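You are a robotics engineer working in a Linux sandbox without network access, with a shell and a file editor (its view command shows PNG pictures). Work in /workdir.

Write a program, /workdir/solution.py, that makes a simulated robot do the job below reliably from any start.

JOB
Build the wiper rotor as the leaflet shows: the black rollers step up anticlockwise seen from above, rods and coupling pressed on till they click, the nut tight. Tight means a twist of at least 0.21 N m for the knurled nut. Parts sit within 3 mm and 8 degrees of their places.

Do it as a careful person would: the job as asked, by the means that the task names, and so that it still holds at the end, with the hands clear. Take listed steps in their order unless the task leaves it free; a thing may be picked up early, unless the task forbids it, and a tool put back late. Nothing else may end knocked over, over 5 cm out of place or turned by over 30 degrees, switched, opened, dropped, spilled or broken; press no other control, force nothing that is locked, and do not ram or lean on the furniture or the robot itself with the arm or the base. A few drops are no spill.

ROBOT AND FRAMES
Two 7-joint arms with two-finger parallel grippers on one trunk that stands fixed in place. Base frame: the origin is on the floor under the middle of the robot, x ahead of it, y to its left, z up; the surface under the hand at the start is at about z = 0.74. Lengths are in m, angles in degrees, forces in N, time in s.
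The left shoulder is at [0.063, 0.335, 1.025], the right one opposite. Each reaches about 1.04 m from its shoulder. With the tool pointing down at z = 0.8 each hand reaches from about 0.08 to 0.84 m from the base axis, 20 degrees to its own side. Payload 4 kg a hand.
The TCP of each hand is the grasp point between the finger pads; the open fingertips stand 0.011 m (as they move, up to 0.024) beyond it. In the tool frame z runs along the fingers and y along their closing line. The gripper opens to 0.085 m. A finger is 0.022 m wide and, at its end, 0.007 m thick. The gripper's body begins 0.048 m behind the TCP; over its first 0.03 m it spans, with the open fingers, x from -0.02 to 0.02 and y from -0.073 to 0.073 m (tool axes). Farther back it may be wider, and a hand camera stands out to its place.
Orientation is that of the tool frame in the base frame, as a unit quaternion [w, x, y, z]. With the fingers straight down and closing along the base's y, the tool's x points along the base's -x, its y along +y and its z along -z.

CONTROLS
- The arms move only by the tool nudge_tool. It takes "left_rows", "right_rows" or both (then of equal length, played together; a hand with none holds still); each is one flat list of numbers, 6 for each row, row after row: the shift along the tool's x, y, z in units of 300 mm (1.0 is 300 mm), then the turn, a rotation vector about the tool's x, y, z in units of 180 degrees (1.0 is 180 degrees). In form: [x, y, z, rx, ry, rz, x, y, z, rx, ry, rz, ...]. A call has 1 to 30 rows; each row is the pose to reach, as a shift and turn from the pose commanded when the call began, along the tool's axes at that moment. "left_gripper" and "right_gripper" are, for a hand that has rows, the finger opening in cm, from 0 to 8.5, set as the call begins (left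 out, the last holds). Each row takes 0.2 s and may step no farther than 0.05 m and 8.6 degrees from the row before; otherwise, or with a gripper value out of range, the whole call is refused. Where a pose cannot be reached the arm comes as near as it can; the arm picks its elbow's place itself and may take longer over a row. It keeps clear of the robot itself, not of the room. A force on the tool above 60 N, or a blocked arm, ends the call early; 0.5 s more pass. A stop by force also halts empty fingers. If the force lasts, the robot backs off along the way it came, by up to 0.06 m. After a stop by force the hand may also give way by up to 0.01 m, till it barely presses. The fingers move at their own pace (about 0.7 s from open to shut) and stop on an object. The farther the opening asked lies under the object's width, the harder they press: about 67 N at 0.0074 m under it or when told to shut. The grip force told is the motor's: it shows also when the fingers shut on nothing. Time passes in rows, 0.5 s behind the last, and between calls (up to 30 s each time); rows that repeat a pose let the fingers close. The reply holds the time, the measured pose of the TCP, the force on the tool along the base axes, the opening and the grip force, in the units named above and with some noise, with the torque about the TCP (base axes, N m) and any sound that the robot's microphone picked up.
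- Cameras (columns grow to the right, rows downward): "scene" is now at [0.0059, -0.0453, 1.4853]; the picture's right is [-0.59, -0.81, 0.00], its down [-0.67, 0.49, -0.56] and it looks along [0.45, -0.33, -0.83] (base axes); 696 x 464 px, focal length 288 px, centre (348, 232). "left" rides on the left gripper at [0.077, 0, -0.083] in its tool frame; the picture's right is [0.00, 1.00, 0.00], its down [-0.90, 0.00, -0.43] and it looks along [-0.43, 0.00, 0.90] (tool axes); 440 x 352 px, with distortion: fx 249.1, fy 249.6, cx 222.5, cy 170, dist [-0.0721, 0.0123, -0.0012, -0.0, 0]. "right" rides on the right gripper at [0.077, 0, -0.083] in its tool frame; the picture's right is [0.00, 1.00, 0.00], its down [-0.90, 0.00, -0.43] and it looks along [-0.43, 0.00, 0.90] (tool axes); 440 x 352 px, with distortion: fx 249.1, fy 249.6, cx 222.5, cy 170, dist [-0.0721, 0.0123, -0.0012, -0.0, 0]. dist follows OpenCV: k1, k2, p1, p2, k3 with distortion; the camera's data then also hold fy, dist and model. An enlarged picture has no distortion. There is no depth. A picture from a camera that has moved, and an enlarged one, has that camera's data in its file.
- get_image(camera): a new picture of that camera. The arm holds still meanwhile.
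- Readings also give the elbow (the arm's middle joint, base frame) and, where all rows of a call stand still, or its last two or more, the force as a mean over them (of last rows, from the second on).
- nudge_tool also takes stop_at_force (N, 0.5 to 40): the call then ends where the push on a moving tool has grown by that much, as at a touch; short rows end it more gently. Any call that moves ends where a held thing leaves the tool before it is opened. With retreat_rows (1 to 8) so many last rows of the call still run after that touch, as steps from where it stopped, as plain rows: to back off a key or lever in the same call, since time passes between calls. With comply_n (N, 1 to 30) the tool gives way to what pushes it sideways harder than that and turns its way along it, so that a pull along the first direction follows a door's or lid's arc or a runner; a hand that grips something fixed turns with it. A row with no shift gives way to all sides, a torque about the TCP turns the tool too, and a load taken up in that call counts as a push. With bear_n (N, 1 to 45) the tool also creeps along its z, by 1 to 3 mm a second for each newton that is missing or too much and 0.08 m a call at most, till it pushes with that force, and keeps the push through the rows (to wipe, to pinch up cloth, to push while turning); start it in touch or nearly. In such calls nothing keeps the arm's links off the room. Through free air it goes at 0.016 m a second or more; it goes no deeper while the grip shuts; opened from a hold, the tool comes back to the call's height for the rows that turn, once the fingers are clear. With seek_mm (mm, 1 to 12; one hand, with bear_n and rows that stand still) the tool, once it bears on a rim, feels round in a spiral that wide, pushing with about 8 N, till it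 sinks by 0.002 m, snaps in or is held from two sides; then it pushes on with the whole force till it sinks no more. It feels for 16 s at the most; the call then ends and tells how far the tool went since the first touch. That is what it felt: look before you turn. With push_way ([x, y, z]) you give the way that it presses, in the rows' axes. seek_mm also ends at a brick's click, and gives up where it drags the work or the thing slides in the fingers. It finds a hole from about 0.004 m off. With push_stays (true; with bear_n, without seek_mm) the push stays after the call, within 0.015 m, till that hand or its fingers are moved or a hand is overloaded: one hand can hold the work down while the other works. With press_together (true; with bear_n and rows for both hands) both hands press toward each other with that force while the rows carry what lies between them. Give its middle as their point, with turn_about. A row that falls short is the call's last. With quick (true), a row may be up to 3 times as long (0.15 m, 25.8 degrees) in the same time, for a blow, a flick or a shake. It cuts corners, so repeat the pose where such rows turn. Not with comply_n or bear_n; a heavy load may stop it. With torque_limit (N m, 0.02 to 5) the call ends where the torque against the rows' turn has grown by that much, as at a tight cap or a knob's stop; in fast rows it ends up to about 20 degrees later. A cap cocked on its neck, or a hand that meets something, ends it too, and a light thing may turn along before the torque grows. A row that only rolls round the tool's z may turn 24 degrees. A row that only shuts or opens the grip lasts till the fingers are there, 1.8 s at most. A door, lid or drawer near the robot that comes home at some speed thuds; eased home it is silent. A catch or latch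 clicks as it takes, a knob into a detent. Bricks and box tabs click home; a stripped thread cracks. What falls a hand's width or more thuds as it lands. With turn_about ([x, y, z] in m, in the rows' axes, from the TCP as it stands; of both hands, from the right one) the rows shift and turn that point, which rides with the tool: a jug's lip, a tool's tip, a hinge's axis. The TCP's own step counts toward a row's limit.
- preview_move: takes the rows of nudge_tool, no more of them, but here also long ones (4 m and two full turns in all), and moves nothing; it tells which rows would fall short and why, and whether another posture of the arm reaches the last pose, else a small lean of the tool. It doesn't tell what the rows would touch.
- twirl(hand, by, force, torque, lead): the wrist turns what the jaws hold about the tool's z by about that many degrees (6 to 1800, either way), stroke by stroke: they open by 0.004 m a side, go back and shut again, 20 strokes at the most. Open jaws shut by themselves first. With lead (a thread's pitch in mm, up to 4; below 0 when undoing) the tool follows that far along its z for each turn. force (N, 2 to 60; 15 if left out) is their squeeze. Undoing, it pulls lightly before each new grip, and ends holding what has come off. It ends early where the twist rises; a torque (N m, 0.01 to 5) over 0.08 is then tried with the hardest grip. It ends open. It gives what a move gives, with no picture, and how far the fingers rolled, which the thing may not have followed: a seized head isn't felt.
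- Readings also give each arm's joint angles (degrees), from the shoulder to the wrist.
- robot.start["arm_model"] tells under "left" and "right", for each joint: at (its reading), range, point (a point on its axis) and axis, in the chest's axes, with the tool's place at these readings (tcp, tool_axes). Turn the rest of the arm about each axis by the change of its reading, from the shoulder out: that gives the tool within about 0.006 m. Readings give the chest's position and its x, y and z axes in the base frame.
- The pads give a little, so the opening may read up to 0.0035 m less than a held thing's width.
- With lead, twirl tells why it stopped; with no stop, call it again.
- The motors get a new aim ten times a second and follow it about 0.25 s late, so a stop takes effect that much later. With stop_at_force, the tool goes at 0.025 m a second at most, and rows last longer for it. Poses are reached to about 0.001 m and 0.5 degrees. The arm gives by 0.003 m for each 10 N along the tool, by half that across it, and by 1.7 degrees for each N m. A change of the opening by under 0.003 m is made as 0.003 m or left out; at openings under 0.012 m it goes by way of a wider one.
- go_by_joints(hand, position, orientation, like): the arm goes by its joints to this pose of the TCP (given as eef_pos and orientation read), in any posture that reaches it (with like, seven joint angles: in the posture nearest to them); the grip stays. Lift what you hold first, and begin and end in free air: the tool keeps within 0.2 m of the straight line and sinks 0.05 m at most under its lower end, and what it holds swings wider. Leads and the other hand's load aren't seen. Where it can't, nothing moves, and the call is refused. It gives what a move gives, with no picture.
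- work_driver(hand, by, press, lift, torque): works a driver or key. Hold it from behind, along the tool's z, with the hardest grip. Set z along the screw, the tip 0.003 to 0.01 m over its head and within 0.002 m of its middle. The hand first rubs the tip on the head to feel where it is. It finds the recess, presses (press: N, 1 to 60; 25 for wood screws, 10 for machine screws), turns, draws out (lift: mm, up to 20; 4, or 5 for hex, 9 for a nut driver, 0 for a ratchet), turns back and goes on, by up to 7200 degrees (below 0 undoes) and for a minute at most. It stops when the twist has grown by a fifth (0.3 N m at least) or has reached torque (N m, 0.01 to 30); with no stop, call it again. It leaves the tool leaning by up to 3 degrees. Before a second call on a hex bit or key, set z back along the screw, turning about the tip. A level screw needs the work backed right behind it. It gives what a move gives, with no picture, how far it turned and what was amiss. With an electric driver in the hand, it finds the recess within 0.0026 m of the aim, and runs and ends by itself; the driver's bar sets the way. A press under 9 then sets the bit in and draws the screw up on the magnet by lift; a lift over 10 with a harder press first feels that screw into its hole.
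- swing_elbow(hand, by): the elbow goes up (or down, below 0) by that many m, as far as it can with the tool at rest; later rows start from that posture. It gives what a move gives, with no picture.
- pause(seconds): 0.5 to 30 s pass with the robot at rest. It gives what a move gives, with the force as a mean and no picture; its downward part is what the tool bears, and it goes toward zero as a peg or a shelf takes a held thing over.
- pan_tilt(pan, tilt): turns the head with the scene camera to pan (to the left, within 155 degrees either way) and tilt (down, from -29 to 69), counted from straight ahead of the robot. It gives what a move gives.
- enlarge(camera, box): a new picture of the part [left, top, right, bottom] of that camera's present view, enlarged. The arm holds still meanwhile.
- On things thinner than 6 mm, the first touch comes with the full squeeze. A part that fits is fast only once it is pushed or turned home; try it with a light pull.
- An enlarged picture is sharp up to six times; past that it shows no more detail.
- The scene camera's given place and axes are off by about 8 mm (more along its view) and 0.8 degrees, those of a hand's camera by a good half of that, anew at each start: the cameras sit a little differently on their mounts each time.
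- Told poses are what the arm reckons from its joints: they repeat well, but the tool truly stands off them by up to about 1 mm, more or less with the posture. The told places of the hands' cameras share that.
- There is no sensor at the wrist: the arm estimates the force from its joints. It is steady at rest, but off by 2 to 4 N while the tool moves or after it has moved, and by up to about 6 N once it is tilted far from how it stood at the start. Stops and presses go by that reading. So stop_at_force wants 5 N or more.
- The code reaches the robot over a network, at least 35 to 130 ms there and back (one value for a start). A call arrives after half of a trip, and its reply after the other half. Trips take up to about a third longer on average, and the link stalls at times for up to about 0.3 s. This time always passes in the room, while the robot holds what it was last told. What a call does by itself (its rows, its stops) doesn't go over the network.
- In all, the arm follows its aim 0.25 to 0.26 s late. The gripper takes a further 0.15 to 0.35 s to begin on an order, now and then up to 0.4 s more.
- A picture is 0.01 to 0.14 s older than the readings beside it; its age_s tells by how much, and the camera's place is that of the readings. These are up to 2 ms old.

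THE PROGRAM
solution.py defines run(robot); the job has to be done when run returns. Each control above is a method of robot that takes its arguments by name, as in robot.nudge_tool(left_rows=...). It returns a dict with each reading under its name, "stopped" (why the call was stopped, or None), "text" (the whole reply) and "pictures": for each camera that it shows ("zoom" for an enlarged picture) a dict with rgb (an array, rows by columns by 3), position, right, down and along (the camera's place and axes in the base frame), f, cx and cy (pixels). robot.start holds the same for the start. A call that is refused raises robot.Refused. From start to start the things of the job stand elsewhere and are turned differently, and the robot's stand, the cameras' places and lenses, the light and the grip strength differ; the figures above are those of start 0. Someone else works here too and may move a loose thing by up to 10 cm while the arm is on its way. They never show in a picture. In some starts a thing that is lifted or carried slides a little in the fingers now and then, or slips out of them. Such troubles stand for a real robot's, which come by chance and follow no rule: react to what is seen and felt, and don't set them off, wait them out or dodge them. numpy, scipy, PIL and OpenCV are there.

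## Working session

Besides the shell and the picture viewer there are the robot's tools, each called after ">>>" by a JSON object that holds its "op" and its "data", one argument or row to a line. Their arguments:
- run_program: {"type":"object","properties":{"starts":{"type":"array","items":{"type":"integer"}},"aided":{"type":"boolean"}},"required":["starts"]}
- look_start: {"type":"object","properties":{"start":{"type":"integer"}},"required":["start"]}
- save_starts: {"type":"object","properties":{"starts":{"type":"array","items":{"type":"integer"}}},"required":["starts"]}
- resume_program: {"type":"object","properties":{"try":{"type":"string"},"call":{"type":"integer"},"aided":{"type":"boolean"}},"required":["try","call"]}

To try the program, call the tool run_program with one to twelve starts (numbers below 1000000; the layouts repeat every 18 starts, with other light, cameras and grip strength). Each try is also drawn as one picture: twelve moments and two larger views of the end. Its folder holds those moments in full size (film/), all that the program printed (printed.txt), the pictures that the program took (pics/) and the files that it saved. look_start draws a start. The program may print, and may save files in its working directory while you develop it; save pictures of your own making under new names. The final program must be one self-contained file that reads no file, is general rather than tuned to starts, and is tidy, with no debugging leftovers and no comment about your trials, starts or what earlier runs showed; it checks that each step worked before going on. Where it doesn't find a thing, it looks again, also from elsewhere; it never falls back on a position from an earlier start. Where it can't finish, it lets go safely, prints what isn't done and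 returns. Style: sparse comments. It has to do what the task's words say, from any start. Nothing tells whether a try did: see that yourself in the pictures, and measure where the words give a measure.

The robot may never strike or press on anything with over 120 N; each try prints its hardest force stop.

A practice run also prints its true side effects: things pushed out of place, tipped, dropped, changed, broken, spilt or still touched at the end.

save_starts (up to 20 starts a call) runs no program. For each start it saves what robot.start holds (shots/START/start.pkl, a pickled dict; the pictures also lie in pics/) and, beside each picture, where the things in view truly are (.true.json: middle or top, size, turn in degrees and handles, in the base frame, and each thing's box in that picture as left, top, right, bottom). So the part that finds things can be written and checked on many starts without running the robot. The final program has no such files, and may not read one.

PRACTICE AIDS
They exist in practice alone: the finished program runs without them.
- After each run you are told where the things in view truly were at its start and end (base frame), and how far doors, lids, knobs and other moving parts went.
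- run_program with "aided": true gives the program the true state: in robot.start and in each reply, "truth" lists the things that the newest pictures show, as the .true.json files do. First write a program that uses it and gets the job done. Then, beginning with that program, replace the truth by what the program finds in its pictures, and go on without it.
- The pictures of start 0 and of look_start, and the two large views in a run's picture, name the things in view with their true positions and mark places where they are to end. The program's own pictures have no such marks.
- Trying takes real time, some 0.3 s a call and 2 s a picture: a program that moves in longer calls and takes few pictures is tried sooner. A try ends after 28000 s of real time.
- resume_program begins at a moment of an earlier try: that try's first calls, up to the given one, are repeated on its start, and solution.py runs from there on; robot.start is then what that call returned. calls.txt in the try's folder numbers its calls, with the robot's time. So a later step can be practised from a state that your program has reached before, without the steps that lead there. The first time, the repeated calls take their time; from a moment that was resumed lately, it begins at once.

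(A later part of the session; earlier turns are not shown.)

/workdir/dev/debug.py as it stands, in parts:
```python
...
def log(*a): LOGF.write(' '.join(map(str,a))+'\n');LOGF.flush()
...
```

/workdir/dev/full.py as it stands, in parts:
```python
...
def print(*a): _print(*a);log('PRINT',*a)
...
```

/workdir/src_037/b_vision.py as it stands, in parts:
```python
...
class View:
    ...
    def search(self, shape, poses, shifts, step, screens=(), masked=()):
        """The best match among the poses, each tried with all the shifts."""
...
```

>>> {"op": "run_program", "data": {
  "starts": [124,125,126,127,128,129,130,131,132,133,134,135]
}}

```text
start 124: the program ran to its end; ended at 1536 s after 807 calls; force stops 0; side effects: none; picture: runs/037_start124/film.png
truly, at the start (base frame, m): rotor shaft middle [0.594, -0.1, 0.836], turned 83.0 degrees; thrust ring middle [0.446, 0.067, 0.744], turned 78.0 degrees; short roller middle [0.469, -0.12, 0.75], turned -53.0 degrees; long roller middle [0.398, -0.127, 0.758], turned 155.0 degrees; long roller middle [0.62, -0.232, 0.758], turned -175.0 degrees; thrust ring middle [0.695, -0.16, 0.744], turned 151.0 degrees; long roller middle [0.59, 0.018, 0.758], turned -67.0 degrees; short roller middle [0.457, -0.054, 0.75], turned -39.0 degrees; long roller middle [0.469, -0.211, 0.758], turned -173.0 degrees; thrust ring middle [0.724, 0.051, 0.744], turned 175.0 degrees; long roller middle [0.646, 0.051, 0.758], turned -9.0 degrees; long roller middle [0.745, -0.037, 0.758], turned 13.0 degrees; short roller middle [0.475, -0.307, 0.75], turned -29.0 degrees; top spider middle [0.746, -0.401, 0.75], turned -107.0 degrees; distributor dish middle [0.537, -0.276, 0.747], turned 87.0 degrees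; guide rod middle [0.775, -0.185, 0.807], turned -90.0 degrees
truly, at the end (base frame, m): rotor shaft middle [0.661, -0.032, 0.836], turned 62.0 degrees; thrust ring middle [0.7, -0.052, 0.765], turned 156.0 degrees; short roller middle [0.624, -0.054, 0.815], turned -34.0 degrees; long roller middle [0.661, 0.012, 0.843], turned 11.0 degrees; long roller middle [0.7, -0.051, 0.787], turned 151.0 degrees; thrust ring middle [0.624, -0.055, 0.765], turned -177.0 degrees; long roller middle [0.66, 0.012, 0.807], turned -148.0 degrees; short roller middle [0.659, 0.012, 0.779], turned -116.0 degrees; long roller middle [0.699, -0.052, 0.823], turned -161.0 degrees; thrust ring middle [0.66, 0.012, 0.765], turned 130.0 degrees; long roller middle [0.623, -0.054, 0.787], turned 89.0 degrees; long roller middle [0.624, -0.054, 0.843], turned 157.0 degrees; short roller middle [0.7, -0.052, 0.851], turned -124.0 degrees; top spider middle [0.652, -0.037, 0.873], turned -59.0 degrees; distributor dish middle [0.661, -0.031, 0.89], turned 88.0 degrees; guide rod middle [0.66, 0.012, 0.812], turned -133.0 degrees
calibrating the camera: the rotor is not where it was
white roller in layer 3 of rod B: no white roller is to be had
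white roller in layer 3 of rod B: the move was cut short
The nut took a twist of about 0.33 N m.
The rotor is built.

start 125: the program ran to its end; ended at 1048 s after 646 calls; force stops 0; side effects: none; picture: runs/037_start125/film.png
truly, at the start (base frame, m): rotor shaft middle [0.532, -0.142, 0.836], turned -88.0 degrees; thrust ring middle [0.386, -0.091, 0.744], turned -63.0 degrees; short roller middle [0.369, 0.008, 0.75], turned -77.0 degrees; long roller middle [0.431, 0.0, 0.758], turned 32.0 degrees; long roller middle [0.371, 0.069, 0.758], turned -96.0 degrees; thrust ring middle [0.612, -0.01, 0.744], turned -98.0 degrees; long roller middle [0.43, 0.111, 0.758], turned -50.0 degrees; short roller middle [0.671, -0.266, 0.75], turned 131.0 degrees; long roller middle [0.569, -0.026, 0.758], turned -92.0 degrees; thrust ring middle [0.525, -0.047, 0.744], turned 167.0 degrees; long roller middle [0.42, -0.146, 0.758], turned 144.0 degrees; long roller middle [0.581, 0.035, 0.758], turned -145.0 degrees; short roller middle [0.49, -0.309, 0.75], turned -75.0 degrees; top spider middle [0.362, -0.254, 0.75], turned -147.0 degrees; distributor dish middle [0.379, -0.396, 0.747], turned -3.0 degrees; guide rod middle [0.725, -0.235, 0.807], turned -90.0 degrees
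truly, at the end (base frame, m): rotor shaft middle [0.534, -0.141, 0.836], turned -104.0 degrees; thrust ring middle [0.492, -0.13, 0.765], turned -97.0 degrees; short roller middle [0.547, -0.184, 0.851], turned 152.0 degrees; long roller middle [0.565, -0.109, 0.807], turned -6.0 degrees; long roller middle [0.566, -0.109, 0.843], turned -127.0 degrees; thrust ring middle [0.547, -0.183, 0.765], turned -2.0 degrees; long roller middle [0.493, -0.13, 0.843], turned -93.0 degrees; short roller middle [0.492, -0.13, 0.815], turned 99.0 degrees; long roller middle [0.547, -0.184, 0.787], turned -46.0 degrees; thrust ring middle [0.565, -0.109, 0.765], turned 108.0 degrees; long roller middle [0.491, -0.13, 0.787], turned 109.0 degrees; long roller middle [0.547, -0.182, 0.823], turned -99.0 degrees; short roller middle [0.565, -0.108, 0.779], turned -8.0 degrees; top spider middle [0.542, -0.132, 0.873], turned 136.0 degrees; distributor dish middle [0.535, -0.141, 0.89], turned -6.0 degrees; guide rod middle [0.565, -0.109, 0.812], turned -58.0 degrees
black roller in layer 2 of rod B: the move was cut short
The nut took a twist of about 0.59 N m.
The rotor is built.

start 126: the program ran to its end; ended at 1001 s after 598 calls; force stops 0; side effects: none; picture: runs/037_start126/film.png
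truly, at the start (base frame, m): rotor shaft middle [0.407, -0.404, 0.836], turned -105.0 degrees; thrust ring middle [0.559, -0.084, 0.744], turned -110.0 degrees; short roller middle [0.313, -0.084, 0.75], turned -69.0 degrees; long roller middle [0.327, -0.025, 0.758], turned -44.0 degrees; long roller middle [0.488, 0.114, 0.758], turned 20.0 degrees; thrust ring middle [0.317, 0.078, 0.744], turned -102.0 degrees; long roller middle [0.384, -0.099, 0.758], turned -113.0 degrees; short roller middle [0.502, -0.061, 0.75], turned -170.0 degrees; long roller middle [0.539, -0.007, 0.758], turned -177.0 degrees; thrust ring middle [0.318, 0.026, 0.744], turned 33.0 degrees; long roller middle [0.441, 0.015, 0.758], turned -103.0 degrees; long roller middle [0.433, -0.072, 0.758], turned 176.0 degrees; short roller middle [0.569, -0.166, 0.75], turned -55.0 degrees; top spider middle [0.453, -0.207, 0.75], turned -14.0 degrees; distributor dish middle [0.226, -0.484, 0.747], turned -95.0 degrees; guide rod middle [0.625, -0.235, 0.807], turned -90.0 degrees
truly, at the end (base frame, m): rotor shaft middle [0.409, -0.404, 0.836], turned -110.0 degrees; thrust ring middle [0.442, -0.375, 0.765], turned 117.0 degrees; short roller middle [0.368, -0.389, 0.815], turned -110.0 degrees; long roller middle [0.442, -0.376, 0.807], turned 112.0 degrees; long roller middle [0.368, -0.389, 0.843], turned -48.0 degrees; thrust ring middle [0.416, -0.447, 0.765], turned -95.0 degrees; long roller middle [0.367, -0.389, 0.787], turned -142.0 degrees; short roller middle [0.417, -0.446, 0.851], turned -129.0 degrees; long roller middle [0.417, -0.446, 0.823], turned -130.0 degrees; thrust ring middle [0.367, -0.389, 0.765], turned -25.0 degrees; long roller middle [0.442, -0.375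, 0.843], turned -136.0 degrees; long roller middle [0.417, -0.448, 0.787], turned -141.0 degrees; short roller middle [0.442, -0.375, 0.779], turned -109.0 degrees; top spider middle [0.399, -0.4, 0.873], turned -110.0 degrees; distributor dish middle [0.409, -0.404, 0.89], turned -166.0 degrees; guide rod middle [0.417, -0.447, 0.812], turned -34.0 degrees
white roller in layer 1 of rod B: the white roller is not where it was
The nut took a twist of about 0.29 N m.
The rotor is built.

start 127: the program ran to its end; ended at 1032 s after 612 calls; force stops 0; side effects: none; picture: runs/037_start127/film.png
truly, at the start (base frame, m): rotor shaft middle [0.733, -0.136, 0.836], turned -170.0 degrees; thrust ring middle [0.374, 0.112, 0.744], turned 93.0 degrees; short roller middle [0.473, -0.126, 0.75], turned -119.0 degrees; long roller middle [0.523, -0.034, 0.758], turned 122.0 degrees; long roller middle [0.524, 0.023, 0.758], turned 89.0 degrees; thrust ring middle [0.555, -0.175, 0.744], turned 100.0 degrees; long roller middle [0.613, -0.064, 0.758], turned 15.0 degrees; short roller middle [0.613, -0.147, 0.75], turned 84.0 degrees; long roller middle [0.465, -0.075, 0.758], turned 61.0 degrees; thrust ring middle [0.355, -0.019, 0.744], turned 115.0 degrees; long roller middle [0.406, -0.13, 0.758], turned -52.0 degrees; long roller middle [0.525, -0.112, 0.758], turned -5.0 degrees; short roller middle [0.655, 0.074, 0.75], turned 24.0 degrees; top spider middle [0.48, -0.328, 0.75], turned -98.0 degrees; distributor dish middle [0.43, -0.474, 0.747], turned 82.0 degrees; guide rod middle [0.775, -0.235, 0.807], turned -90.0 degrees
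truly, at the end (base frame, m): rotor shaft middle [0.734, -0.133, 0.836], turned 175.0 degrees; thrust ring middle [0.77, -0.159, 0.765], turned -54.0 degrees; short roller middle [0.769, -0.158, 0.851], turned 170.0 degrees; long roller middle [0.77, -0.158, 0.823], turned 11.0 degrees; long roller middle [0.737, -0.088, 0.843], turned 23.0 degrees; thrust ring middle [0.738, -0.09, 0.765], turned -169.0 degrees; long roller middle [0.693, -0.151, 0.787], turned 24.0 degrees; short roller middle [0.737, -0.09, 0.779], turned 135.0 degrees; long roller middle [0.694, -0.151, 0.843], turned 36.0 degrees; thrust ring middle [0.694, -0.151, 0.765], turned 101.0 degrees; long roller middle [0.77, -0.159, 0.787], turned 83.0 degrees; long roller middle [0.738, -0.09, 0.807], turned 81.0 degrees; short roller middle [0.694, -0.151, 0.815], turned 29.0 degrees; top spider middle [0.735, -0.122, 0.873], turned 174.0 degrees; distributor dish middle [0.734, -0.133, 0.89], turned -89.0 degrees; guide rod middle [0.738, -0.089, 0.812], turned -140.0 degrees
The nut took a twist of about 0.49 N m.
The rotor is built.

start 128: the program ran to its end; ended at 1101 s after 669 calls; force stops 0; side effects: none; picture: runs/037_start128/film.png
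truly, at the start (base frame, m): rotor shaft middle [0.565, -0.095, 0.836], turned 12.0 degrees; thrust ring middle [0.391, -0.033, 0.744], turned 34.0 degrees; short roller middle [0.495, 0.098, 0.75], turned -29.0 degrees; long roller middle [0.547, 0.068, 0.758], turned 123.0 degrees; long roller middle [0.299, -0.385, 0.758], turned -51.0 degrees; thrust ring middle [0.641, 0.018, 0.744], turned 24.0 degrees; long roller middle [0.277, 0.014, 0.758], turned -105.0 degrees; short roller middle [0.375, 0.084, 0.75], turned -72.0 degrees; long roller middle [0.279, -0.054, 0.758], turned -1.0 degrees; thrust ring middle [0.311, 0.077, 0.744], turned -13.0 degrees; long roller middle [0.348, 0.159, 0.758], turned 2.0 degrees; long roller middle [0.296, -0.208, 0.758], turned 21.0 degrees; short roller middle [0.378, -0.372, 0.75], turned 13.0 degrees; top spider middle [0.401, -0.13, 0.75], turned 118.0 degrees; distributor dish middle [0.558, -0.223, 0.747], turned 10.0 degrees; guide rod middle [0.675, -0.185, 0.807], turned -90.0 degrees
truly, at the end (base frame, m): rotor shaft middle [0.567, -0.093, 0.836], turned 0.0 degrees; thrust ring middle [0.529, -0.07, 0.765], turned -41.0 degrees; short roller middle [0.606, -0.07, 0.779], turned -81.0 degrees; long roller middle [0.529, -0.071, 0.787], turned 68.0 degrees; long roller middle [0.529, -0.071, 0.843], turned 70.0 degrees; thrust ring middle [0.605, -0.07, 0.765], turned -88.0 degrees; long roller middle [0.568, -0.137, 0.823], turned -79.0 degrees; short roller middle [0.53, -0.071, 0.815], turned -131.0 degrees; long roller middle [0.567, -0.137, 0.787], turned 34.0 degrees; thrust ring middle [0.568, -0.137, 0.765], turned -8.0 degrees; long roller middle [0.606, -0.07, 0.843], turned -57.0 degrees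; long roller middle [0.605, -0.07, 0.807], turned -22.0 degrees; short roller middle [0.568, -0.136, 0.851], turned 88.0 degrees; top spider middle [0.577, -0.087, 0.873], turned 120.0 degrees; distributor dish middle [0.568, -0.093, 0.89], turned -31.0 degrees; guide rod middle [0.606, -0.071, 0.812], turned -70.0 degrees
guide rod B: the guide rod has left the fingers
white roller in layer 2 of rod C: the move was cut short
The nut took a twist of about 0.58 N m.
The rotor is built.

start 129: the program ran to its end; ended at 1111 s after 637 calls; force stops 0; side effects: none; picture: runs/037_start129/film.png
truly, at the start (base frame, m): rotor shaft middle [0.485, -0.266, 0.836], turned 154.0 degrees; thrust ring middle [0.54, -0.122, 0.744], turned -164.0 degrees; short roller middle [0.476, 0.09, 0.75], turned -171.0 degrees; long roller middle [0.673, -0.004, 0.758], turned -68.0 degrees; long roller middle [0.583, 0.146, 0.758], turned -174.0 degrees; thrust ring middle [0.588, -0.08, 0.744], turned 138.0 degrees; long roller middle [0.586, -0.144, 0.758], turned -11.0 degrees; short roller middle [0.642, -0.075, 0.75], turned -60.0 degrees; long roller middle [0.615, 0.016, 0.758], turned 39.0 degrees; thrust ring middle [0.514, 0.003, 0.744], turned -16.0 degrees; long roller middle [0.533, 0.102, 0.758], turned -174.0 degrees; long roller middle [0.518, -0.049, 0.758], turned -147.0 degrees; short roller middle [0.716, -0.136, 0.75], turned -91.0 degrees; top spider middle [0.57, -0.437, 0.75], turned 9.0 degrees; distributor dish middle [0.442, -0.13, 0.747], turned 136.0 degrees; guide rod middle [0.725, -0.185, 0.807], turned -90.0 degrees
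truly, at the end (base frame, m): rotor shaft middle [0.488, -0.267, 0.836], turned 142.0 degrees; thrust ring middle [0.515, -0.233, 0.765], turned 81.0 degrees; short roller middle [0.505, -0.309, 0.851], turned 62.0 degrees; long roller middle [0.506, -0.308, 0.823], turned -11.0 degrees; long roller middle [0.445, -0.262, 0.843], turned 136.0 degrees; thrust ring middle [0.445, -0.262, 0.765], turned 11.0 degrees; long roller middle [0.444, -0.262, 0.787], turned -95.0 degrees; short roller middle [0.516, -0.233, 0.779], turned 21.0 degrees; long roller middle [0.516, -0.234, 0.807], turned -72.0 degrees; thrust ring middle [0.505, -0.308, 0.765], turned -142.0 degrees; long roller middle [0.516, -0.234, 0.843], turned 167.0 degrees; long roller middle [0.505, -0.308, 0.787], turned 113.0 degrees; short roller middle [0.446, -0.262, 0.815], turned -150.0 degrees; top spider middle [0.493, -0.278, 0.873], turned 21.0 degrees; distributor dish middle [0.489, -0.268, 0.89], turned 114.0 degrees; guide rod middle [0.505, -0.308, 0.812], turned -158.0 degrees
thrust ring on rod B: the move was cut short
The nut took a twist of about 0.38 N m.
The rotor is built.

start 130: the program ran to its end; ended at 961 s after 603 calls; force stops 0; side effects: none; picture: runs/037_start130/film.png
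truly, at the start (base frame, m): rotor shaft middle [0.557, -0.215, 0.836], turned 82.0 degrees; thrust ring middle [0.71, -0.047, 0.744], turned -133.0 degrees; short roller middle [0.652, -0.089, 0.75], turned 135.0 degrees; long roller middle [0.432, 0.013, 0.758], turned -45.0 degrees; long roller middle [0.557, 0.044, 0.758], turned -7.0 degrees; thrust ring middle [0.424, -0.087, 0.744], turned -139.0 degrees; long roller middle [0.721, 0.006, 0.758], turned 150.0 degrees; short roller middle [0.579, -0.016, 0.75], turned 19.0 degrees; long roller middle [0.519, -0.008, 0.758], turned 6.0 degrees; thrust ring middle [0.657, 0.045, 0.744], turned 89.0 degrees; long roller middle [0.638, -0.023, 0.758], turned -134.0 degrees; long roller middle [0.341, 0.002, 0.758], turned 12.0 degrees; short roller middle [0.608, 0.069, 0.75], turned 7.0 degrees; top spider middle [0.38, -0.266, 0.75], turned 178.0 degrees; distributor dish middle [0.407, -0.371, 0.747], turned -64.0 degrees; guide rod middle [0.725, -0.235, 0.807], turned -90.0 degrees
truly, at the end (base frame, m): rotor shaft middle [0.558, -0.215, 0.836], turned 76.0 degrees; thrust ring middle [0.528, -0.246, 0.765], turned -79.0 degrees; short roller middle [0.545, -0.172, 0.779], turned 126.0 degrees; long roller middle [0.601, -0.225, 0.823], turned -102.0 degrees; long roller middle [0.546, -0.173, 0.807], turned -75.0 degrees; thrust ring middle [0.546, -0.172, 0.765], turned 88.0 degrees; long roller middle [0.546, -0.172, 0.843], turned 77.0 degrees; short roller middle [0.528, -0.246, 0.815], turned 47.0 degrees; long roller middle [0.6, -0.226, 0.787], turned -44.0 degrees; thrust ring middle [0.6, -0.226, 0.765], turned -55.0 degrees; long roller middle [0.528, -0.247, 0.787], turned -106.0 degrees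; long roller middle [0.528, -0.246, 0.843], turned 8.0 degrees; short roller middle [0.601, -0.225, 0.851], turned -52.0 degrees; top spider middle [0.555, -0.204, 0.873], turned -164.0 degrees; distributor dish middle [0.558, -0.214, 0.89], turned -64.0 degrees; guide rod middle [0.546, -0.172, 0.812], turned 2.0 degrees
The nut took a twist of about 0.28 N m.
The rotor is built.

start 131: the program ran to its end; ended at 973 s after 610 calls; force stops 0; side effects: none; picture: runs/037_start131/film.png
truly, at the start (base frame, m): rotor shaft middle [0.48, -0.132, 0.836], turned -88.0 degrees; thrust ring middle [0.619, -0.134, 0.744], turned -175.0 degrees; short roller middle [0.456, 0.198, 0.75], turned 2.0 degrees; long roller middle [0.472, 0.114, 0.758], turned -100.0 degrees; long roller middle [0.437, 0.006, 0.758], turned -98.0 degrees; thrust ring middle [0.303, -0.116, 0.744], turned -100.0 degrees; long roller middle [0.325, -0.008, 0.758], turned -154.0 degrees; short roller middle [0.275, 0.04, 0.75], turned -90.0 degrees; long roller middle [0.319, 0.155, 0.758], turned -161.0 degrees; thrust ring middle [0.33, 0.05, 0.744], turned -168.0 degrees; long roller middle [0.355, -0.1, 0.758], turned -139.0 degrees; long roller middle [0.204, 0.08, 0.758], turned -32.0 degrees; short roller middle [0.592, -0.062, 0.75], turned -128.0 degrees; top spider middle [0.436, -0.39, 0.75], turned 111.0 degrees; distributor dish middle [0.496, -0.271, 0.747], turned 37.0 degrees; guide rod middle [0.625, -0.185, 0.807], turned -90.0 degrees
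truly, at the end (base frame, m): rotor shaft middle [0.47, -0.14, 0.836], turned -88.0 degrees; thrust ring middle [0.491, -0.101, 0.765], turned 174.0 degrees; short roller middle [0.493, -0.178, 0.851], turned -110.0 degrees; long roller middle [0.494, -0.177, 0.823], turned -49.0 degrees; long roller middle [0.493, -0.176, 0.787], turned -33.0 degrees; thrust ring middle [0.426, -0.142, 0.765], turned -104.0 degrees; long roller middle [0.492, -0.101, 0.807], turned -104.0 degrees; short roller middle [0.427, -0.141, 0.815], turned -134.0 degrees; long roller middle [0.492, -0.101, 0.843], turned 165.0 degrees; thrust ring middle [0.494, -0.177, 0.765], turned -132.0 degrees; long roller middle [0.427, -0.14, 0.787], turned -173.0 degrees; long roller middle [0.427, -0.141, 0.843], turned -156.0 degrees; short roller middle [0.491, -0.101, 0.779], turned -111.0 degrees; top spider middle [0.476, -0.149, 0.873], turned 31.0 degrees; distributor dish middle [0.471, -0.139, 0.89], turned 18.0 degrees; guide rod middle [0.491, -0.101, 0.812], turned -38.0 degrees
white roller in layer 1 of rod B: the white roller is not where it was
white roller in layer 1 of rod B: the rotor is not where it was
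The nut took a twist of about 0.40 N m.
The rotor is built.

start 132: the program ran to its end; ended at 951 s after 587 calls; force stops 0; side effects: none; picture: runs/037_start132/film.png
truly, at the start (base frame, m): rotor shaft middle [0.526, -0.009, 0.836], turned 68.0 degrees; thrust ring middle [0.559, -0.154, 0.744], turned 1.0 degrees; short roller middle [0.339, -0.279, 0.75], turned 140.0 degrees; long roller middle [0.387, -0.116, 0.758], turned 29.0 degrees; long roller middle [0.439, -0.15, 0.758], turned 41.0 degrees; thrust ring middle [0.72, 0.061, 0.744], turned 31.0 degrees; long roller middle [0.665, 0.056, 0.758], turned -49.0 degrees; short roller middle [0.64, -0.063, 0.75], turned 120.0 degrees; long roller middle [0.336, 0.135, 0.758], turned -68.0 degrees; thrust ring middle [0.347, 0.072, 0.744], turned -179.0 degrees; long roller middle [0.705, -0.067, 0.758], turned -79.0 degrees; long roller middle [0.612, -0.153, 0.758], turned -113.0 degrees; short roller middle [0.531, -0.256, 0.75], turned 78.0 degrees; top spider middle [0.578, -0.409, 0.75], turned -179.0 degrees; distributor dish middle [0.407, -0.393, 0.747], turned -75.0 degrees; guide rod middle [0.725, -0.185, 0.807], turned -90.0 degrees
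truly, at the end (base frame, m): rotor shaft middle [0.526, -0.009, 0.836], turned 58.0 degrees; thrust ring middle [0.528, 0.035, 0.765], turned -60.0 degrees; short roller middle [0.564, -0.033, 0.851], turned 94.0 degrees; long roller middle [0.564, -0.032, 0.823], turned 127.0 degrees; long roller middle [0.564, -0.033, 0.787], turned -50.0 degrees; thrust ring middle [0.563, -0.033, 0.765], turned 171.0 degrees; long roller middle [0.487, -0.03, 0.787], turned -48.0 degrees; short roller middle [0.528, 0.035, 0.779], turned -38.0 degrees; long roller middle [0.488, -0.029, 0.843], turned -101.0 degrees; long roller middle [0.529, 0.034, 0.843], turned -146.0 degrees; long roller middle [0.529, 0.034, 0.807], turned 172.0 degrees; short roller middle [0.488, -0.028, 0.815], turned 110.0 degrees; top spider middle [0.527, 0.002, 0.873], turned 177.0 degrees; distributor dish middle [0.527, -0.009, 0.89], turned -38.0 degrees; guide rod middle [0.528, 0.035, 0.812], turned -23.0 degrees; guide rod middle [0.487, -0.029, 0.812], turned -118.0 degrees
The nut took a twist of about 0.38 N m.
The rotor is built.

start 133: the program ran to its end; ended at 918 s after 589 calls; force stops 0; side effects: none; picture: runs/037_start133/film.png
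truly, at the start (base frame, m): rotor shaft middle [0.54, -0.049, 0.836], turned 90.0 degrees; thrust ring middle [0.625, -0.156, 0.744], turned -26.0 degrees; short roller middle [0.301, -0.154, 0.75], turned -31.0 degrees; long roller middle [0.406, 0.049, 0.758], turned -37.0 degrees; long roller middle [0.587, -0.261, 0.758], turned -140.0 degrees; thrust ring middle [0.361, 0.109, 0.744], turned -9.0 degrees; long roller middle [0.552, 0.047, 0.758], turned -13.0 degrees; short roller middle [0.251, 0.06, 0.75], turned 70.0 degrees; long roller middle [0.428, -0.077, 0.758], turned -122.0 degrees; thrust ring middle [0.654, -0.02, 0.744], turned -109.0 degrees; long roller middle [0.626, 0.07, 0.758], turned 32.0 degrees; long roller middle [0.501, 0.05, 0.758], turned 45.0 degrees; short roller middle [0.543, -0.365, 0.75], turned 158.0 degrees; top spider middle [0.292, -0.022, 0.75], turned 0.0 degrees; distributor dish middle [0.491, -0.166, 0.747], turned -67.0 degrees; guide rod middle [0.675, -0.185, 0.807], turned -90.0 degrees
truly, at the end (base frame, m): rotor shaft middle [0.579, -0.089, 0.836], turned 80.0 degrees; thrust ring middle [0.623, -0.096, 0.765], turned 9.0 degrees; short roller middle [0.565, -0.049, 0.815], turned -118.0 degrees; long roller middle [0.565, -0.048, 0.843], turned -126.0 degrees; long roller middle [0.552, -0.122, 0.823], turned -124.0 degrees; thrust ring middle [0.551, -0.123, 0.765], turned -73.0 degrees; long roller middle [0.564, -0.048, 0.787], turned -95.0 degrees; short roller middle [0.552, -0.123, 0.851], turned 37.0 degrees; long roller middle [0.551, -0.123, 0.787], turned -124.0 degrees; thrust ring middle [0.564, -0.048, 0.765], turned -174.0 degrees; long roller middle [0.623, -0.096, 0.843], turned 13.0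 degrees; long roller middle [0.623, -0.096, 0.807], turned 35.0 degrees; short roller middle [0.623, -0.097, 0.779], turned -166.0 degrees; top spider middle [0.572, -0.098, 0.873], turned -41.0 degrees; distributor dish middle [0.58, -0.089, 0.89], turned -67.0 degrees; guide rod middle [0.623, -0.097, 0.812], turned -110.0 degrees
calibrating the camera: the rotor is not where it was
The nut took a twist of about 0.50 N m.
The rotor is built.

start 134: the program ran to its end; ended at 1268 s after 716 calls; force stops 0; side effects: none; picture: runs/037_start134/film.png
truly, at the start (base frame, m): rotor shaft middle [0.682, -0.119, 0.836], turned 175.0 degrees; thrust ring middle [0.588, 0.126, 0.744], turned 124.0 degrees; short roller middle [0.467, 0.087, 0.75], turned 154.0 degrees; long roller middle [0.726, 0.09, 0.758], turned 109.0 degrees; long roller middle [0.393, -0.387, 0.758], turned -126.0 degrees; thrust ring middle [0.514, 0.08, 0.744], turned -23.0 degrees; long roller middle [0.783, -0.063, 0.758], turned -130.0 degrees; short roller middle [0.375, -0.155, 0.75], turned -106.0 degrees; long roller middle [0.674, 0.158, 0.758], turned -4.0 degrees; thrust ring middle [0.474, 0.14, 0.744], turned -22.0 degrees; long roller middle [0.476, 0.0, 0.758], turned 64.0 degrees; long roller middle [0.664, -0.014, 0.758], turned 42.0 degrees; short roller middle [0.573, -0.119, 0.75], turned 107.0 degrees; top spider middle [0.479, -0.291, 0.75], turned -86.0 degrees; distributor dish middle [0.496, -0.13, 0.747], turned -5.0 degrees; guide rod middle [0.775, -0.185, 0.807], turned -90.0 degrees
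truly, at the end (base frame, m): rotor shaft middle [0.685, -0.117, 0.836], turned 168.0 degrees; thrust ring middle [0.695, -0.074, 0.765], turned 3.0 degrees; short roller middle [0.644, -0.13, 0.815], turned 138.0 degrees; long roller middle [0.717, -0.146, 0.787], turned 152.0 degrees; long roller middle [0.644, -0.129, 0.843], turned -98.0 degrees; thrust ring middle [0.642, -0.13, 0.765], turned 100.0 degrees; long roller middle [0.694, -0.074, 0.807], turned -162.0 degrees; short roller middle [0.718, -0.146, 0.851], turned 98.0 degrees; long roller middle [0.694, -0.073, 0.843], turned -107.0 degrees; thrust ring middle [0.718, -0.146, 0.765], turned -133.0 degrees; long roller middle [0.718, -0.146, 0.823], turned -18.0 degrees; long roller middle [0.643, -0.13, 0.787], turned 16.0 degrees; short roller middle [0.694, -0.073, 0.779], turned 129.0 degrees; top spider middle [0.675, -0.12, 0.873], turned -73.0 degrees; distributor dish middle [0.685, -0.117, 0.89], turned -16.0 degrees; guide rod middle [0.694, -0.074, 0.812], turned -147.0 degrees
thrust ring on rod A: the move was cut short
top spider: the move was cut short
distributor dish: the move was cut short
The nut took a twist of about 0.31 N m.
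The rotor is built.

start 135: the program ran to its end; ended at 1009 s after 610 calls; force stops 0; side effects: none; picture: runs/037_start135/film.png
truly, at the start (base frame, m): rotor shaft middle [0.606, -0.13, 0.836], turned 164.0 degrees; thrust ring middle [0.477, -0.037, 0.744], turned 111.0 degrees; short roller middle [0.414, -0.277, 0.75], turned -168.0 degrees; long roller middle [0.513, 0.023, 0.758], turned -36.0 degrees; long roller middle [0.352, -0.095, 0.758], turned -115.0 degrees; thrust ring middle [0.631, -0.31, 0.744], turned 45.0 degrees; long roller middle [0.305, -0.174, 0.758], turned -172.0 degrees; short roller middle [0.607, 0.0, 0.75], turned 50.0 degrees; long roller middle [0.477, -0.157, 0.758], turned -152.0 degrees; thrust ring middle [0.429, -0.123, 0.744], turned -146.0 degrees; long roller middle [0.311, 0.049, 0.758], turned 27.0 degrees; long roller middle [0.578, 0.076, 0.758], turned 56.0 degrees; short roller middle [0.408, 0.014, 0.75], turned 63.0 degrees; top spider middle [0.315, -0.305, 0.75], turned 112.0 degrees; distributor dish middle [0.452, -0.466, 0.747], turned 32.0 degrees; guide rod middle [0.675, -0.285, 0.807], turned -90.0 degrees
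truly, at the end (base frame, m): rotor shaft middle [0.61, -0.128, 0.836], turned 158.0 degrees; thrust ring middle [0.627, -0.088, 0.765], turned 9.0 degrees; short roller middle [0.568, -0.134, 0.815], turned -158.0 degrees; long roller middle [0.638, -0.163, 0.787], turned -135.0 degrees; long roller middle [0.638, -0.163, 0.823], turned -52.0 degrees; thrust ring middle [0.637, -0.162, 0.765], turned -11.0 degrees; long roller middle [0.628, -0.088, 0.843], turned -172.0 degrees; short roller middle [0.627, -0.086, 0.779], turned 13.0 degrees; long roller middle [0.567, -0.135, 0.787], turned -158.0 degrees; thrust ring middle [0.567, -0.134, 0.765], turned -155.0 degrees; long roller middle [0.568, -0.135, 0.843], turned -20.0 degrees; long roller middle [0.627, -0.088, 0.807], turned -60.0 degrees; short roller middle [0.638, -0.164, 0.851], turned -34.0 degrees; top spider middle [0.615, -0.118, 0.873], turned 157.0 degrees; distributor dish middle [0.611, -0.128, 0.89], turned 39.0 degrees; guide rod middle [0.627, -0.087, 0.812], turned -32.0 degrees
knurled nut: the knurled nut is not where it was
The nut took a twist of about 0.27 N m.
The rotor is built.
```

```bash
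cd /workdir; python - <<'E'
import glob,re,numpy as np
for d in sorted(glob.glob('runs/03[57]_start*')):
    L=[l for l in open(d+'/log.txt') if l.startswith('  spin')]
    if not L: continue
    v=np.array([[float(x) for x in re.search(r'spin (\S+) wound (\S+) tq (\S+) F \[\s*\S+\s+\S+\s+(\S+?)\s*\]',l).groups()] for l in L])
    step=np.diff(np.r_[0,v[:,1]]);idle=np.median(v[step>20,2])
    print(d[5:],'idle %.2f'%idle,'w',int(v[-1,1]),'| tq',' '.join('%.2f'%x for x in v[-9:,2]-idle),'| spin',' '.join('%.0f'%x for x in v[-7:,0]),'| F',' '.join('%.0f'%x for x in v[-3:,3]))
E
```

```text
035_start112 idle 0.08 w 2200 | tq 0.09 0.07 0.20 0.14 0.32 0.42 0.21 0.05 0.53 | spin 0 0 0 0 0 -0 0 | F 8 6 5
035_start113 idle -0.04 w 2220 | tq 0.08 0.07 -0.10 0.32 0.60 0.29 0.08 0.19 0.50 | spin -0 -0 0 1 0 0 6 | F 6 5 6
035_start114 idle 0.18 w 2200 | tq 0.02 -0.02 0.03 -0.01 0.28 0.57 0.38 -0.04 0.58 | spin 0 -0 0 0 0 -0 2 | F 9 7 7
035_start115 idle 0.04 w 2250 | tq 0.29 0.33 0.13 -0.09 0.30 0.45 0.13 0.17 0.51 | spin 1 0 2 4 -1 0 4 | F 4 4 5
035_start116 idle -0.01 w 2250 | tq 0.32 0.34 0.16 -0.01 0.46 0.21 0.08 0.33 0.34 | spin 0 0 4 0 -0 -0 8 | F 5 6 6
035_start117 idle 0.03 w 2200 | tq 0.03 -0.07 0.12 0.01 0.03 0.27 0.35 0.56 0.52 | spin -0 -0 -0 -1 0 1 9 | F 12 12 9
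035_start118 idle 0.06 w 2190 | tq 0.02 0.04 0.16 0.27 0.12 0.12 0.40 0.15 0.57 | spin -0 0 -0 -0 0 0 0 | F 10 9 9
035_start119 idle 0.03 w 2200 | tq 0.07 -0.12 -0.10 -0.01 -0.01 0.13 0.39 0.58 0.48 | spin 0 0 -0 0 0 5 7 | F 12 12 12
035_start120 idle 0.02 w 2210 | tq 0.08 0.05 0.04 0.14 0.30 0.34 0.00 0.59 0.50 | spin -0 -0 0 0 0 2 8 | F 10 8 6
035_start121 idle 0.00 w 2180 | tq 0.07 0.15 0.03 0.03 0.01 0.16 0.26 0.42 0.69 | spin 0 0 0 0 0 0 0 | F 10 13 13
035_start123 idle 0.08 w 2230 | tq -0.04 -0.04 0.04 0.14 0.43 0.37 0.27 0.13 0.37 | spin -0 0 0 0 0 -0 5 | F 4 2 4
037_start124 idle 0.16 w 2190 | tq 0.04 -0.01 0.05 -0.14 0.08 0.33 0.12 0.31 0.35 | spin 0 0 0 0 3 8 9 | F 7 6 10
037_start125 idle -0.03 w 2200 | tq 0.09 0.03 -0.02 0.09 0.00 0.23 0.53 0.58 0.61 | spin 0 -0 0 -0 1 7 8 | F 13 10 13
037_start126 idle 0.18 w 2210 | tq -0.06 -0.10 0.02 0.09 0.35 0.44 0.34 -0.08 0.59 | spin -0 0 0 3 0 0 2 | F 11 7 7
037_start127 idle 0.05 w 2210 | tq -0.02 -0.14 -0.08 -0.05 0.26 0.44 0.55 0.20 0.43 | spin -0 0 0 -0 8 0 7 | F 5 9 3
037_start128 idle -0.02 w 2190 | tq -0.02 -0.03 0.04 0.01 0.04 0.25 0.45 0.60 0.56 | spin 0 0 0 0 1 5 7 | F 9 7 10
037_start129 idle 0.07 w 2210 | tq -0.01 0.03 0.05 0.14 0.28 0.16 0.43 0.40 0.35 | spin -0 0 0 0 0 3 9 | F 10 7 10
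037_start130 idle 0.13 w 2230 | tq 0.07 0.13 0.27 0.10 0.30 0.29 0.27 0.26 0.49 | spin -0 0 0 0 -0 -0 6 | F 3 -0 2
037_start131 idle 0.03 w 2210 | tq -0.01 -0.06 -0.10 0.00 0.29 0.17 -0.11 0.22 0.59 | spin -0 0 0 0 0 3 8 | F 12 12 14
037_start132 idle 0.22 w 2210 | tq 0.06 0.00 -0.11 0.12 0.22 0.08 0.45 0.39 0.37 | spin -0 -0 0 0 0 4 7 | F 7 6 8
037_start133 idle 0.21 w 2190 | tq -0.16 -0.05 -0.04 0.08 0.04 0.07 0.57 0.39 0.61 | spin -0 0 0 -0 0 8 6 | F 11 9 10
037_start134 idle 0.03 w 2220 | tq -0.07 -0.10 -0.03 0.18 0.45 0.30 0.25 0.19 0.49 | spin -0 0 0 7 0 0 0 | F 7 7 5
037_start135 idle 0.11 w 2190 | tq 0.07 0.02 0.05 0.00 0.07 0.14 0.34 0.53 0.52 | spin -0 -0 0 -0 -0 6 0 | F 12 11 15
```

```bash
cd /workdir && cat dev/brief.sh; grep -nE "PRINT|examine|round|stock|  turn|shift|drag|landing|left the tool" runs/037_start124/log.txt | cut -c1-220; echo; grep -nE "PRINT|examine|round|stock|  turn|shift|drag|landing|left the tool" runs/037_start131/log.txt | cut -c1-320
```

```text
#!/bin/bash
grep -E "^(==|PRINT|  (examine|identified|turn|shift|drag|landing|lined|\[[0-9]+\] fit (pinpoint|see_held|sighted))|play<(go|grip)<(pick|drag))|snap" /workdir/runs/$1/log.txt | sed 's/array//g; s/  */ /g' | cut -c1-${2:-150}
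12:PRINT calibrating the camera: the rotor is not where it was
31:  stock True trim [ 3.  -1.8  6.7  0.2  0.2  0.1] guide(774,-182,1.0) guide(774,-242,1.0) guide(774,-302,1.0) distr(536,-275,1.0) thrus(694,-159,1.0) thrus(445,68,1.0) coupl(464,8,1.0) white(589,19,1.0) knurl(521,-427
32:  round guide0(774,-182,1.0) guide0(774,-242,1.0) guide0(774,-302,1.0) distr0(536,-275,1.0) thrus0(694,-159,1.0) thrus0(445,68,1.0) coupl0(464,8,1.0) white0(589,19,1.0) knurl0(521,-427,1.0) white0(468,-209,1.0) white0
395:  shift white roller None
396:  drag (array([748.2, -36.5, 802.9]), array([778.2, -36.5, 802.9]), array([ 18. ,  37.9, -90.8]), array([ 25., -91., -33.]))
397:play<grip<drag t=517.2 [641.8   9.9 909.1] F [-2.  -0.7 -0.8] w 0.0 g 33 
399:jump<travel<drag t=521.2 [716.3 -23.1 932.8] F [-1.8 -1.2  1.5] w 0.0 g 33  [ 21  51  -1  50  -9  62 -17]
400:jump<travel<drag t=523.1 [747.9 -36.4 868.7] F [ 0.1 -0.3 -0.4] w 0.0 g 33  [ 15  58  -1  50 -21  57   6]
402:play<go<drag t=526.6 [748.4 -36.2 799.3] F [-1.6 -0.1  1.6] w 0.0 g 33 3 (right hand): the force on the tool changed by as much as 
403:play<drag<make_room t=528.5 [778.1 -36.4 798.9] F [-1.6 -0.5  0.1] w 0.0 g 33 
406:jump<travel<examine t=533.5 [816.2 -14.6 973.1] F [-1.1 -1.7 -0.5] w 0.0 g 34  [23 64  1 18 -1 73  1]
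407:jump<travel<examine t=537.5 [802.4 -76.3 971.7] F [-0.7 -0.5  1.5] w 0.0 g 33  [ 15  64   2  16 -12  82 -60]
408:jump<travel<examine t=544.5 [761.8  19.9 970.8] F [-0.7 -0.8  0.1] w 0.0 g 33  [30 64  1 17 10 81 60]
409:  examine white roller 0 [764.8 -35.7 758. ] 0.97 views 71 74 -> None
414:  stock True trim [ 3.  -1.8  6.7  0.2  0.2  0.1] distr(536,-275,1.0) coupl(464,8,1.0) knurl(521,-426,1.0) white(739,-34,1.0) top s(756,-403,1.0) black(473,-305,0.9)
421:  stock True trim [ 3.  -1.8  6.7  0.2  0.2  0.1] distr(536,-275,1.0) top s(756,-403,1.0) knurl(521,-426,1.0) coupl(464,7,1.0) white(739,-33,1.0) black(474,-304,1.0) black(708,407,0.5) black(767,-335,0.4)
422:jump<travel<examine t=631.3 [789.7 -11.7 959.6] F [-0.8 -1.2  0.1] w 85.3 g 0  [23 64 -1 17  1 78  0]
424:jump<travel<examine t=636.5 [777.2 -73.6 971.1] F [-1.5 -0.2  1.1] w 85.3 g 0  [ 15  63  -1  17 -10  86 -60]
427:jump<travel<examine t=646.0 [735.8  21.6 971.5] F [ 0.1  0.  -0.6] w 85.3 g 0  [31 63 -2 17 11 86 61]
430:  examine white roller 0 [739.4 -33.4 758. ] 1.00 views 92 95 -> (0, array([739. , -34.7, 758.1]), -135, 0)
431:  round distr0(536,-275,1.0) top s0(756,-403,1.0) knurl0(521,-426,1.0) coupl0(464,7,1.0) black0(474,-304,1.0) white0(738,-34,1.0)
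433:  shift white roller None
434:  drag (array([740.8, -44.6, 801.5]), array([770.8, -44.6, 801.5]), array([  9.4,  74.1, -66.4]), array([-96.6,  -9.4, -24.2]))
435:play<grip<drag t=658.9 [736.   22.1 960.1] F [-0.6 -0.9  0.1] w 0.0 g 33 
436:jump<travel<drag t=664.2 [739.4 -21.5 912. ] F [ 1.7  0.5 -0.8] w 0.0 g 33  [ 14  68  -1  20 -25  86 -27]
437:jump<travel<drag t=666.6 [741.1 -45.6 883.8] F [-1.2  0.7 -1. ] w 0.0 g 33  [  4  62  -1  53 -53  65 -59]
439:play<go<drag t=670.3 [741.  -44.1 799.3] F [ 0.4 -1.   1.7] w 0.0 g 33 3 (right hand): the force on the tool changed by as much as 
440:play<drag<make_room t=672.3 [770.3 -44.8 796.5] F [-1.9 -0.9  1.3] w 0.0 g 33 
443:jump<travel<examine t=678.0 [789.3 -30.4 972.2] F [ 0.2 -1.6 -1. ] w 0.0 g 33  [ 16  63   3  20 -22  79 -43]
444:jump<travel<examine t=681.1 [810.6 -13.1 972.5] F [-1.9 -2.   1.2] w 0.0 g 33  [23 64  4 17 -4 75  1]
445:jump<travel<examine t=685.0 [798.  -75.6 972.3] F [-0.2 -0.6 -0.1] w 0.0 g 33  [ 15  62   1  21 -12  79 -59]
446:jump<travel<examine t=692.0 [756.8  20.1 971.5] F [ 0.2 -1.5  1. ] w 0.0 g 33  [30 62 -2 21 12 79 60]
447:  examine white roller 0 [760.  -34.7 758.1] 1.00 views 95 98 -> None
448:PRINT white roller in layer 3 of rod B: no white roller is to be had
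453:  stock False trim [ 3.  -1.8  6.7  0.2  0.2  0.1] distr(537,-275,1.0) knurl(522,-427,1.0) coupl(464,8,1.0) top s(756,-403,1.0) black(474,-304,0.9)
460:  stock False trim [ 3.  -1.8  6.7  0.2  0.2  0.1] distr(536,-275,1.0) top s(756,-403,1.0) knurl(522,-426,1.0) coupl(465,7,1.0) black(474,-304,1.0) black(768,-334,0.5) black(769,-149,0.4)
461:jump<travel<examine t=778.6 [815.6 -14.1 960.4] F [-0.2 -0.7  0. ] w 84.8 g 0  [22 65 -1 17  1 74  0]
463:jump<travel<examine t=783.8 [802.4 -76.8 974.4] F [ 0.5  0.4 -0.1] w 84.8 g 0  [ 14  62   0  22 -10  77 -59]
466:jump<travel<examine t=793.4 [762.3  19.5 974.7] F [ 0.  -2.5 -0.1] w 84.8 g 0  [30 62 -3 22 14 78 59]
469:  examine white roller 90 [765.1 -35.6 753.1] 1.00 views 116 119 -> (90, array([764.3, -35.7, 752.8]), -3, 90)
470:  round distr0(536,-275,1.0) top s0(756,-403,1.0) knurl0(522,-426,1.0) coupl0(465,7,1.0) black0(474,-304,1.0) white90(764,-35,1.0)
471:jump<travel<examine t=802.1 [815.4 -15.1 961.1] F [ 0.1 -1.3  0.6] w 84.8 g 0  [22 65 -2 18  2 73  0]
473:jump<travel<examine t=807.5 [801.3 -75.9 973.9] F [-0.7 -0.1  0.5] w 84.8 g 0  [ 14  64  -2  17  -9  81 -60]
476:jump<travel<examine t=817.2 [762.   20.  973.8] F [ 0.6 -0.8  0.2] w 84.8 g 0  [30 64 -2 15 12 82 60]
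479:  examine white roller 90 [764.3 -35.7 752.8] 1.00 views 119 122 -> (90, array([764.3, -35.7, 752.6]), -3, 90)
480:  turn inf None
481:  shift white roller (array([763.4, -54.5, 764.1]), array([  2.9,  64.2, -76.6]), array([99.9, -4.5,  0. ]), 9.0)
489:  landing 0 None
490:  landing 90 (array([ 668.1, -165.3,  773.8]), array([   0.,    0., -100.]))
499:jump<travel<examine t=853.1 [ 727.9 -148.5  966.9] F [-1.9 -0.7  1.2] w 50.4 g 0  [ 15  63   2  16  -2 100   1]
500:jump<travel<examine t=857.3 [ 706.4 -208.   968.1] F [-0.7  1.8  0.1] w 50.4 g 0  [  7  62   4  19 -12 104 -62]
501:jump<travel<examine t=864.7 [ 679.5 -107.3  968.3] F [-0.9 -0.8  1.1] w 50.4 g 0  [ 24  63  -1  17  10 105  63]
503:  examine white roller 90 [ 674.8 -163.   753. ] 1.00 views 122 125 -> (90, array([ 662.6, -168.2,  752.6]), 110, 90)
504:  turn 6.1 (array([ 667.8, -182.2,  767.4]), array([-22.5,  60.2, -76.6]))
510:  landing 0 (array([ 666.9, -240.1,  772.7]), array([ 38.3, -66.3, -64.3]))
511:play<go<travel t=887.7 [ 667.  -182.4  835.5] F [-2.7  0.1 -1.1] w 0.0 g 30 3 (right hand): the held thing left the tool; the commanded 
512:PRINT white roller in layer 3 of rod B: the move was cut short
518:  stock False trim [ 3.  -1.8  6.7  0.2  0.2  0.1] distr(536,-275,1.0) coupl(465,8,1.0) knurl(522,-426,1.0) top s(756,-403,1.0) black(475,-305,0.9)
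525:  stock False trim [ 3.  -1.8  6.7  0.2  0.2  0.1] distr(536,-275,1.0) top s(756,-404,1.0) knurl(522,-426,1.0) coupl(464,7,1.0) black(474,-304,1.0) black(767,-146,0.4) black(708,407,0.4)
526:jump<travel<examine t=969.6 [ 754.  -234.2  958.8] F [-1.1 -0.6  2.1] w 84.8 g 0  [ 8 63  2 18 -1 96  0]
527:jump<travel<examine t=973.7 [ 725.4 -291.4  960.1] F [0.3 0.9 0. ] w 84.8 g 0  [  0  63   3  18 -12 102 -62]
528:jump<travel<examine t=981.0 [ 711.1 -188.4  959.7] F [ 0.  -0.4  0.4] w 84.8 g 0  [ 16  63  -1  18  10 102  63]
530:  examine white roller 90 [ 699.7 -242.2  753.2] 1.00 views 143 146 -> (90, array([ 699.5, -242.8,  752.8]), 117, 90)
531:  round distr0(536,-275,1.0) top s0(756,-404,1.0) knurl0(522,-426,1.0) coupl0(464,7,1.0) black0(474,-304,1.0) white90(699,-242,1.0)
532:jump<travel<examine t=988.2 [ 754.4 -235.3  959.2] F [-0.8  0.8  0.3] w 84.8 g 0  [ 8 63  1 17 -1 97  0]
533:jump<travel<examine t=992.3 [ 725.3 -291.7  959.6] F [0.  1.8 0.4] w 84.8 g 0  [ -1  63   3  17 -12 104 -63]
534:jump<travel<examine t=999.6 [ 711.6 -188.7  959.4] F [-1.9 -0.8  0.1] w 84.8 g 0  [ 16  63  -1  18  10 102  63]
536:  examine white roller 90 [ 699.5 -242.8  752.8] 1.00 views 146 149 -> (90, array([ 699.3, -242.8,  752.2]), 117, 90)
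537:  turn 6.1 (array([ 694. , -232.4,  767.8]), array([ 22.5, -44.6, -86.6]))
544:  landing 0 (array([ 636.9, -210.2,  769.9]), array([ 43.3, -75. , -50. ]))
911:PRINT The nut took a twist of about 0.33 N m.
952:PRINT The rotor is built.

21:  stock True trim [ 1.7  5.2 12.3  0.1  0.2 -0. ] guide(625,-186,1.0) guide(625,-246,1.0) guide(625,-306,1.0) distr(497,-274,1.0) top s(426,-397,1.0) thrus(619,-135,1.0) thrus(331,47,1.0) white(355,-101,1.0) white(438,4,1.0) white(474,111,1.0) thrus(303,-118,1.0) knurl(229,-291,1.0) coupl(299,-244,1.0) white(326,-9,
225:  stock True trim [ 1.7  5.2 12.3  0.1  0.2 -0. ] distr(497,-274,1.0) white(378,-155,1.0) white(439,4,1.0) white(474,111,1.0) top s(425,-397,1.0) knurl(228,-291,1.0) coupl(299,-244,1.0) white(206,78,1.0) white(326,-10,1.0) white(321,152,1.0) black(458,195,0.9) black(276,38,0.8)
226:  round distr0(497,-274,1.0) white0(378,-155,1.0) white0(439,4,1.0) white0(474,111,1.0) top s0(425,-397,1.0) knurl0(228,-291,1.0) coupl0(299,-244,1.0) white0(206,78,1.0) white0(326,-10,1.0) white0(321,152,1.0) black0(458,195,0.9) black0(276,38,0.8)
227:PRINT white roller in layer 1 of rod B: the white roller is not where it was
241:PRINT white roller in layer 1 of rod B: the rotor is not where it was
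753:PRINT The nut took a twist of about 0.40 N m.
796:PRINT The rotor is built.
```

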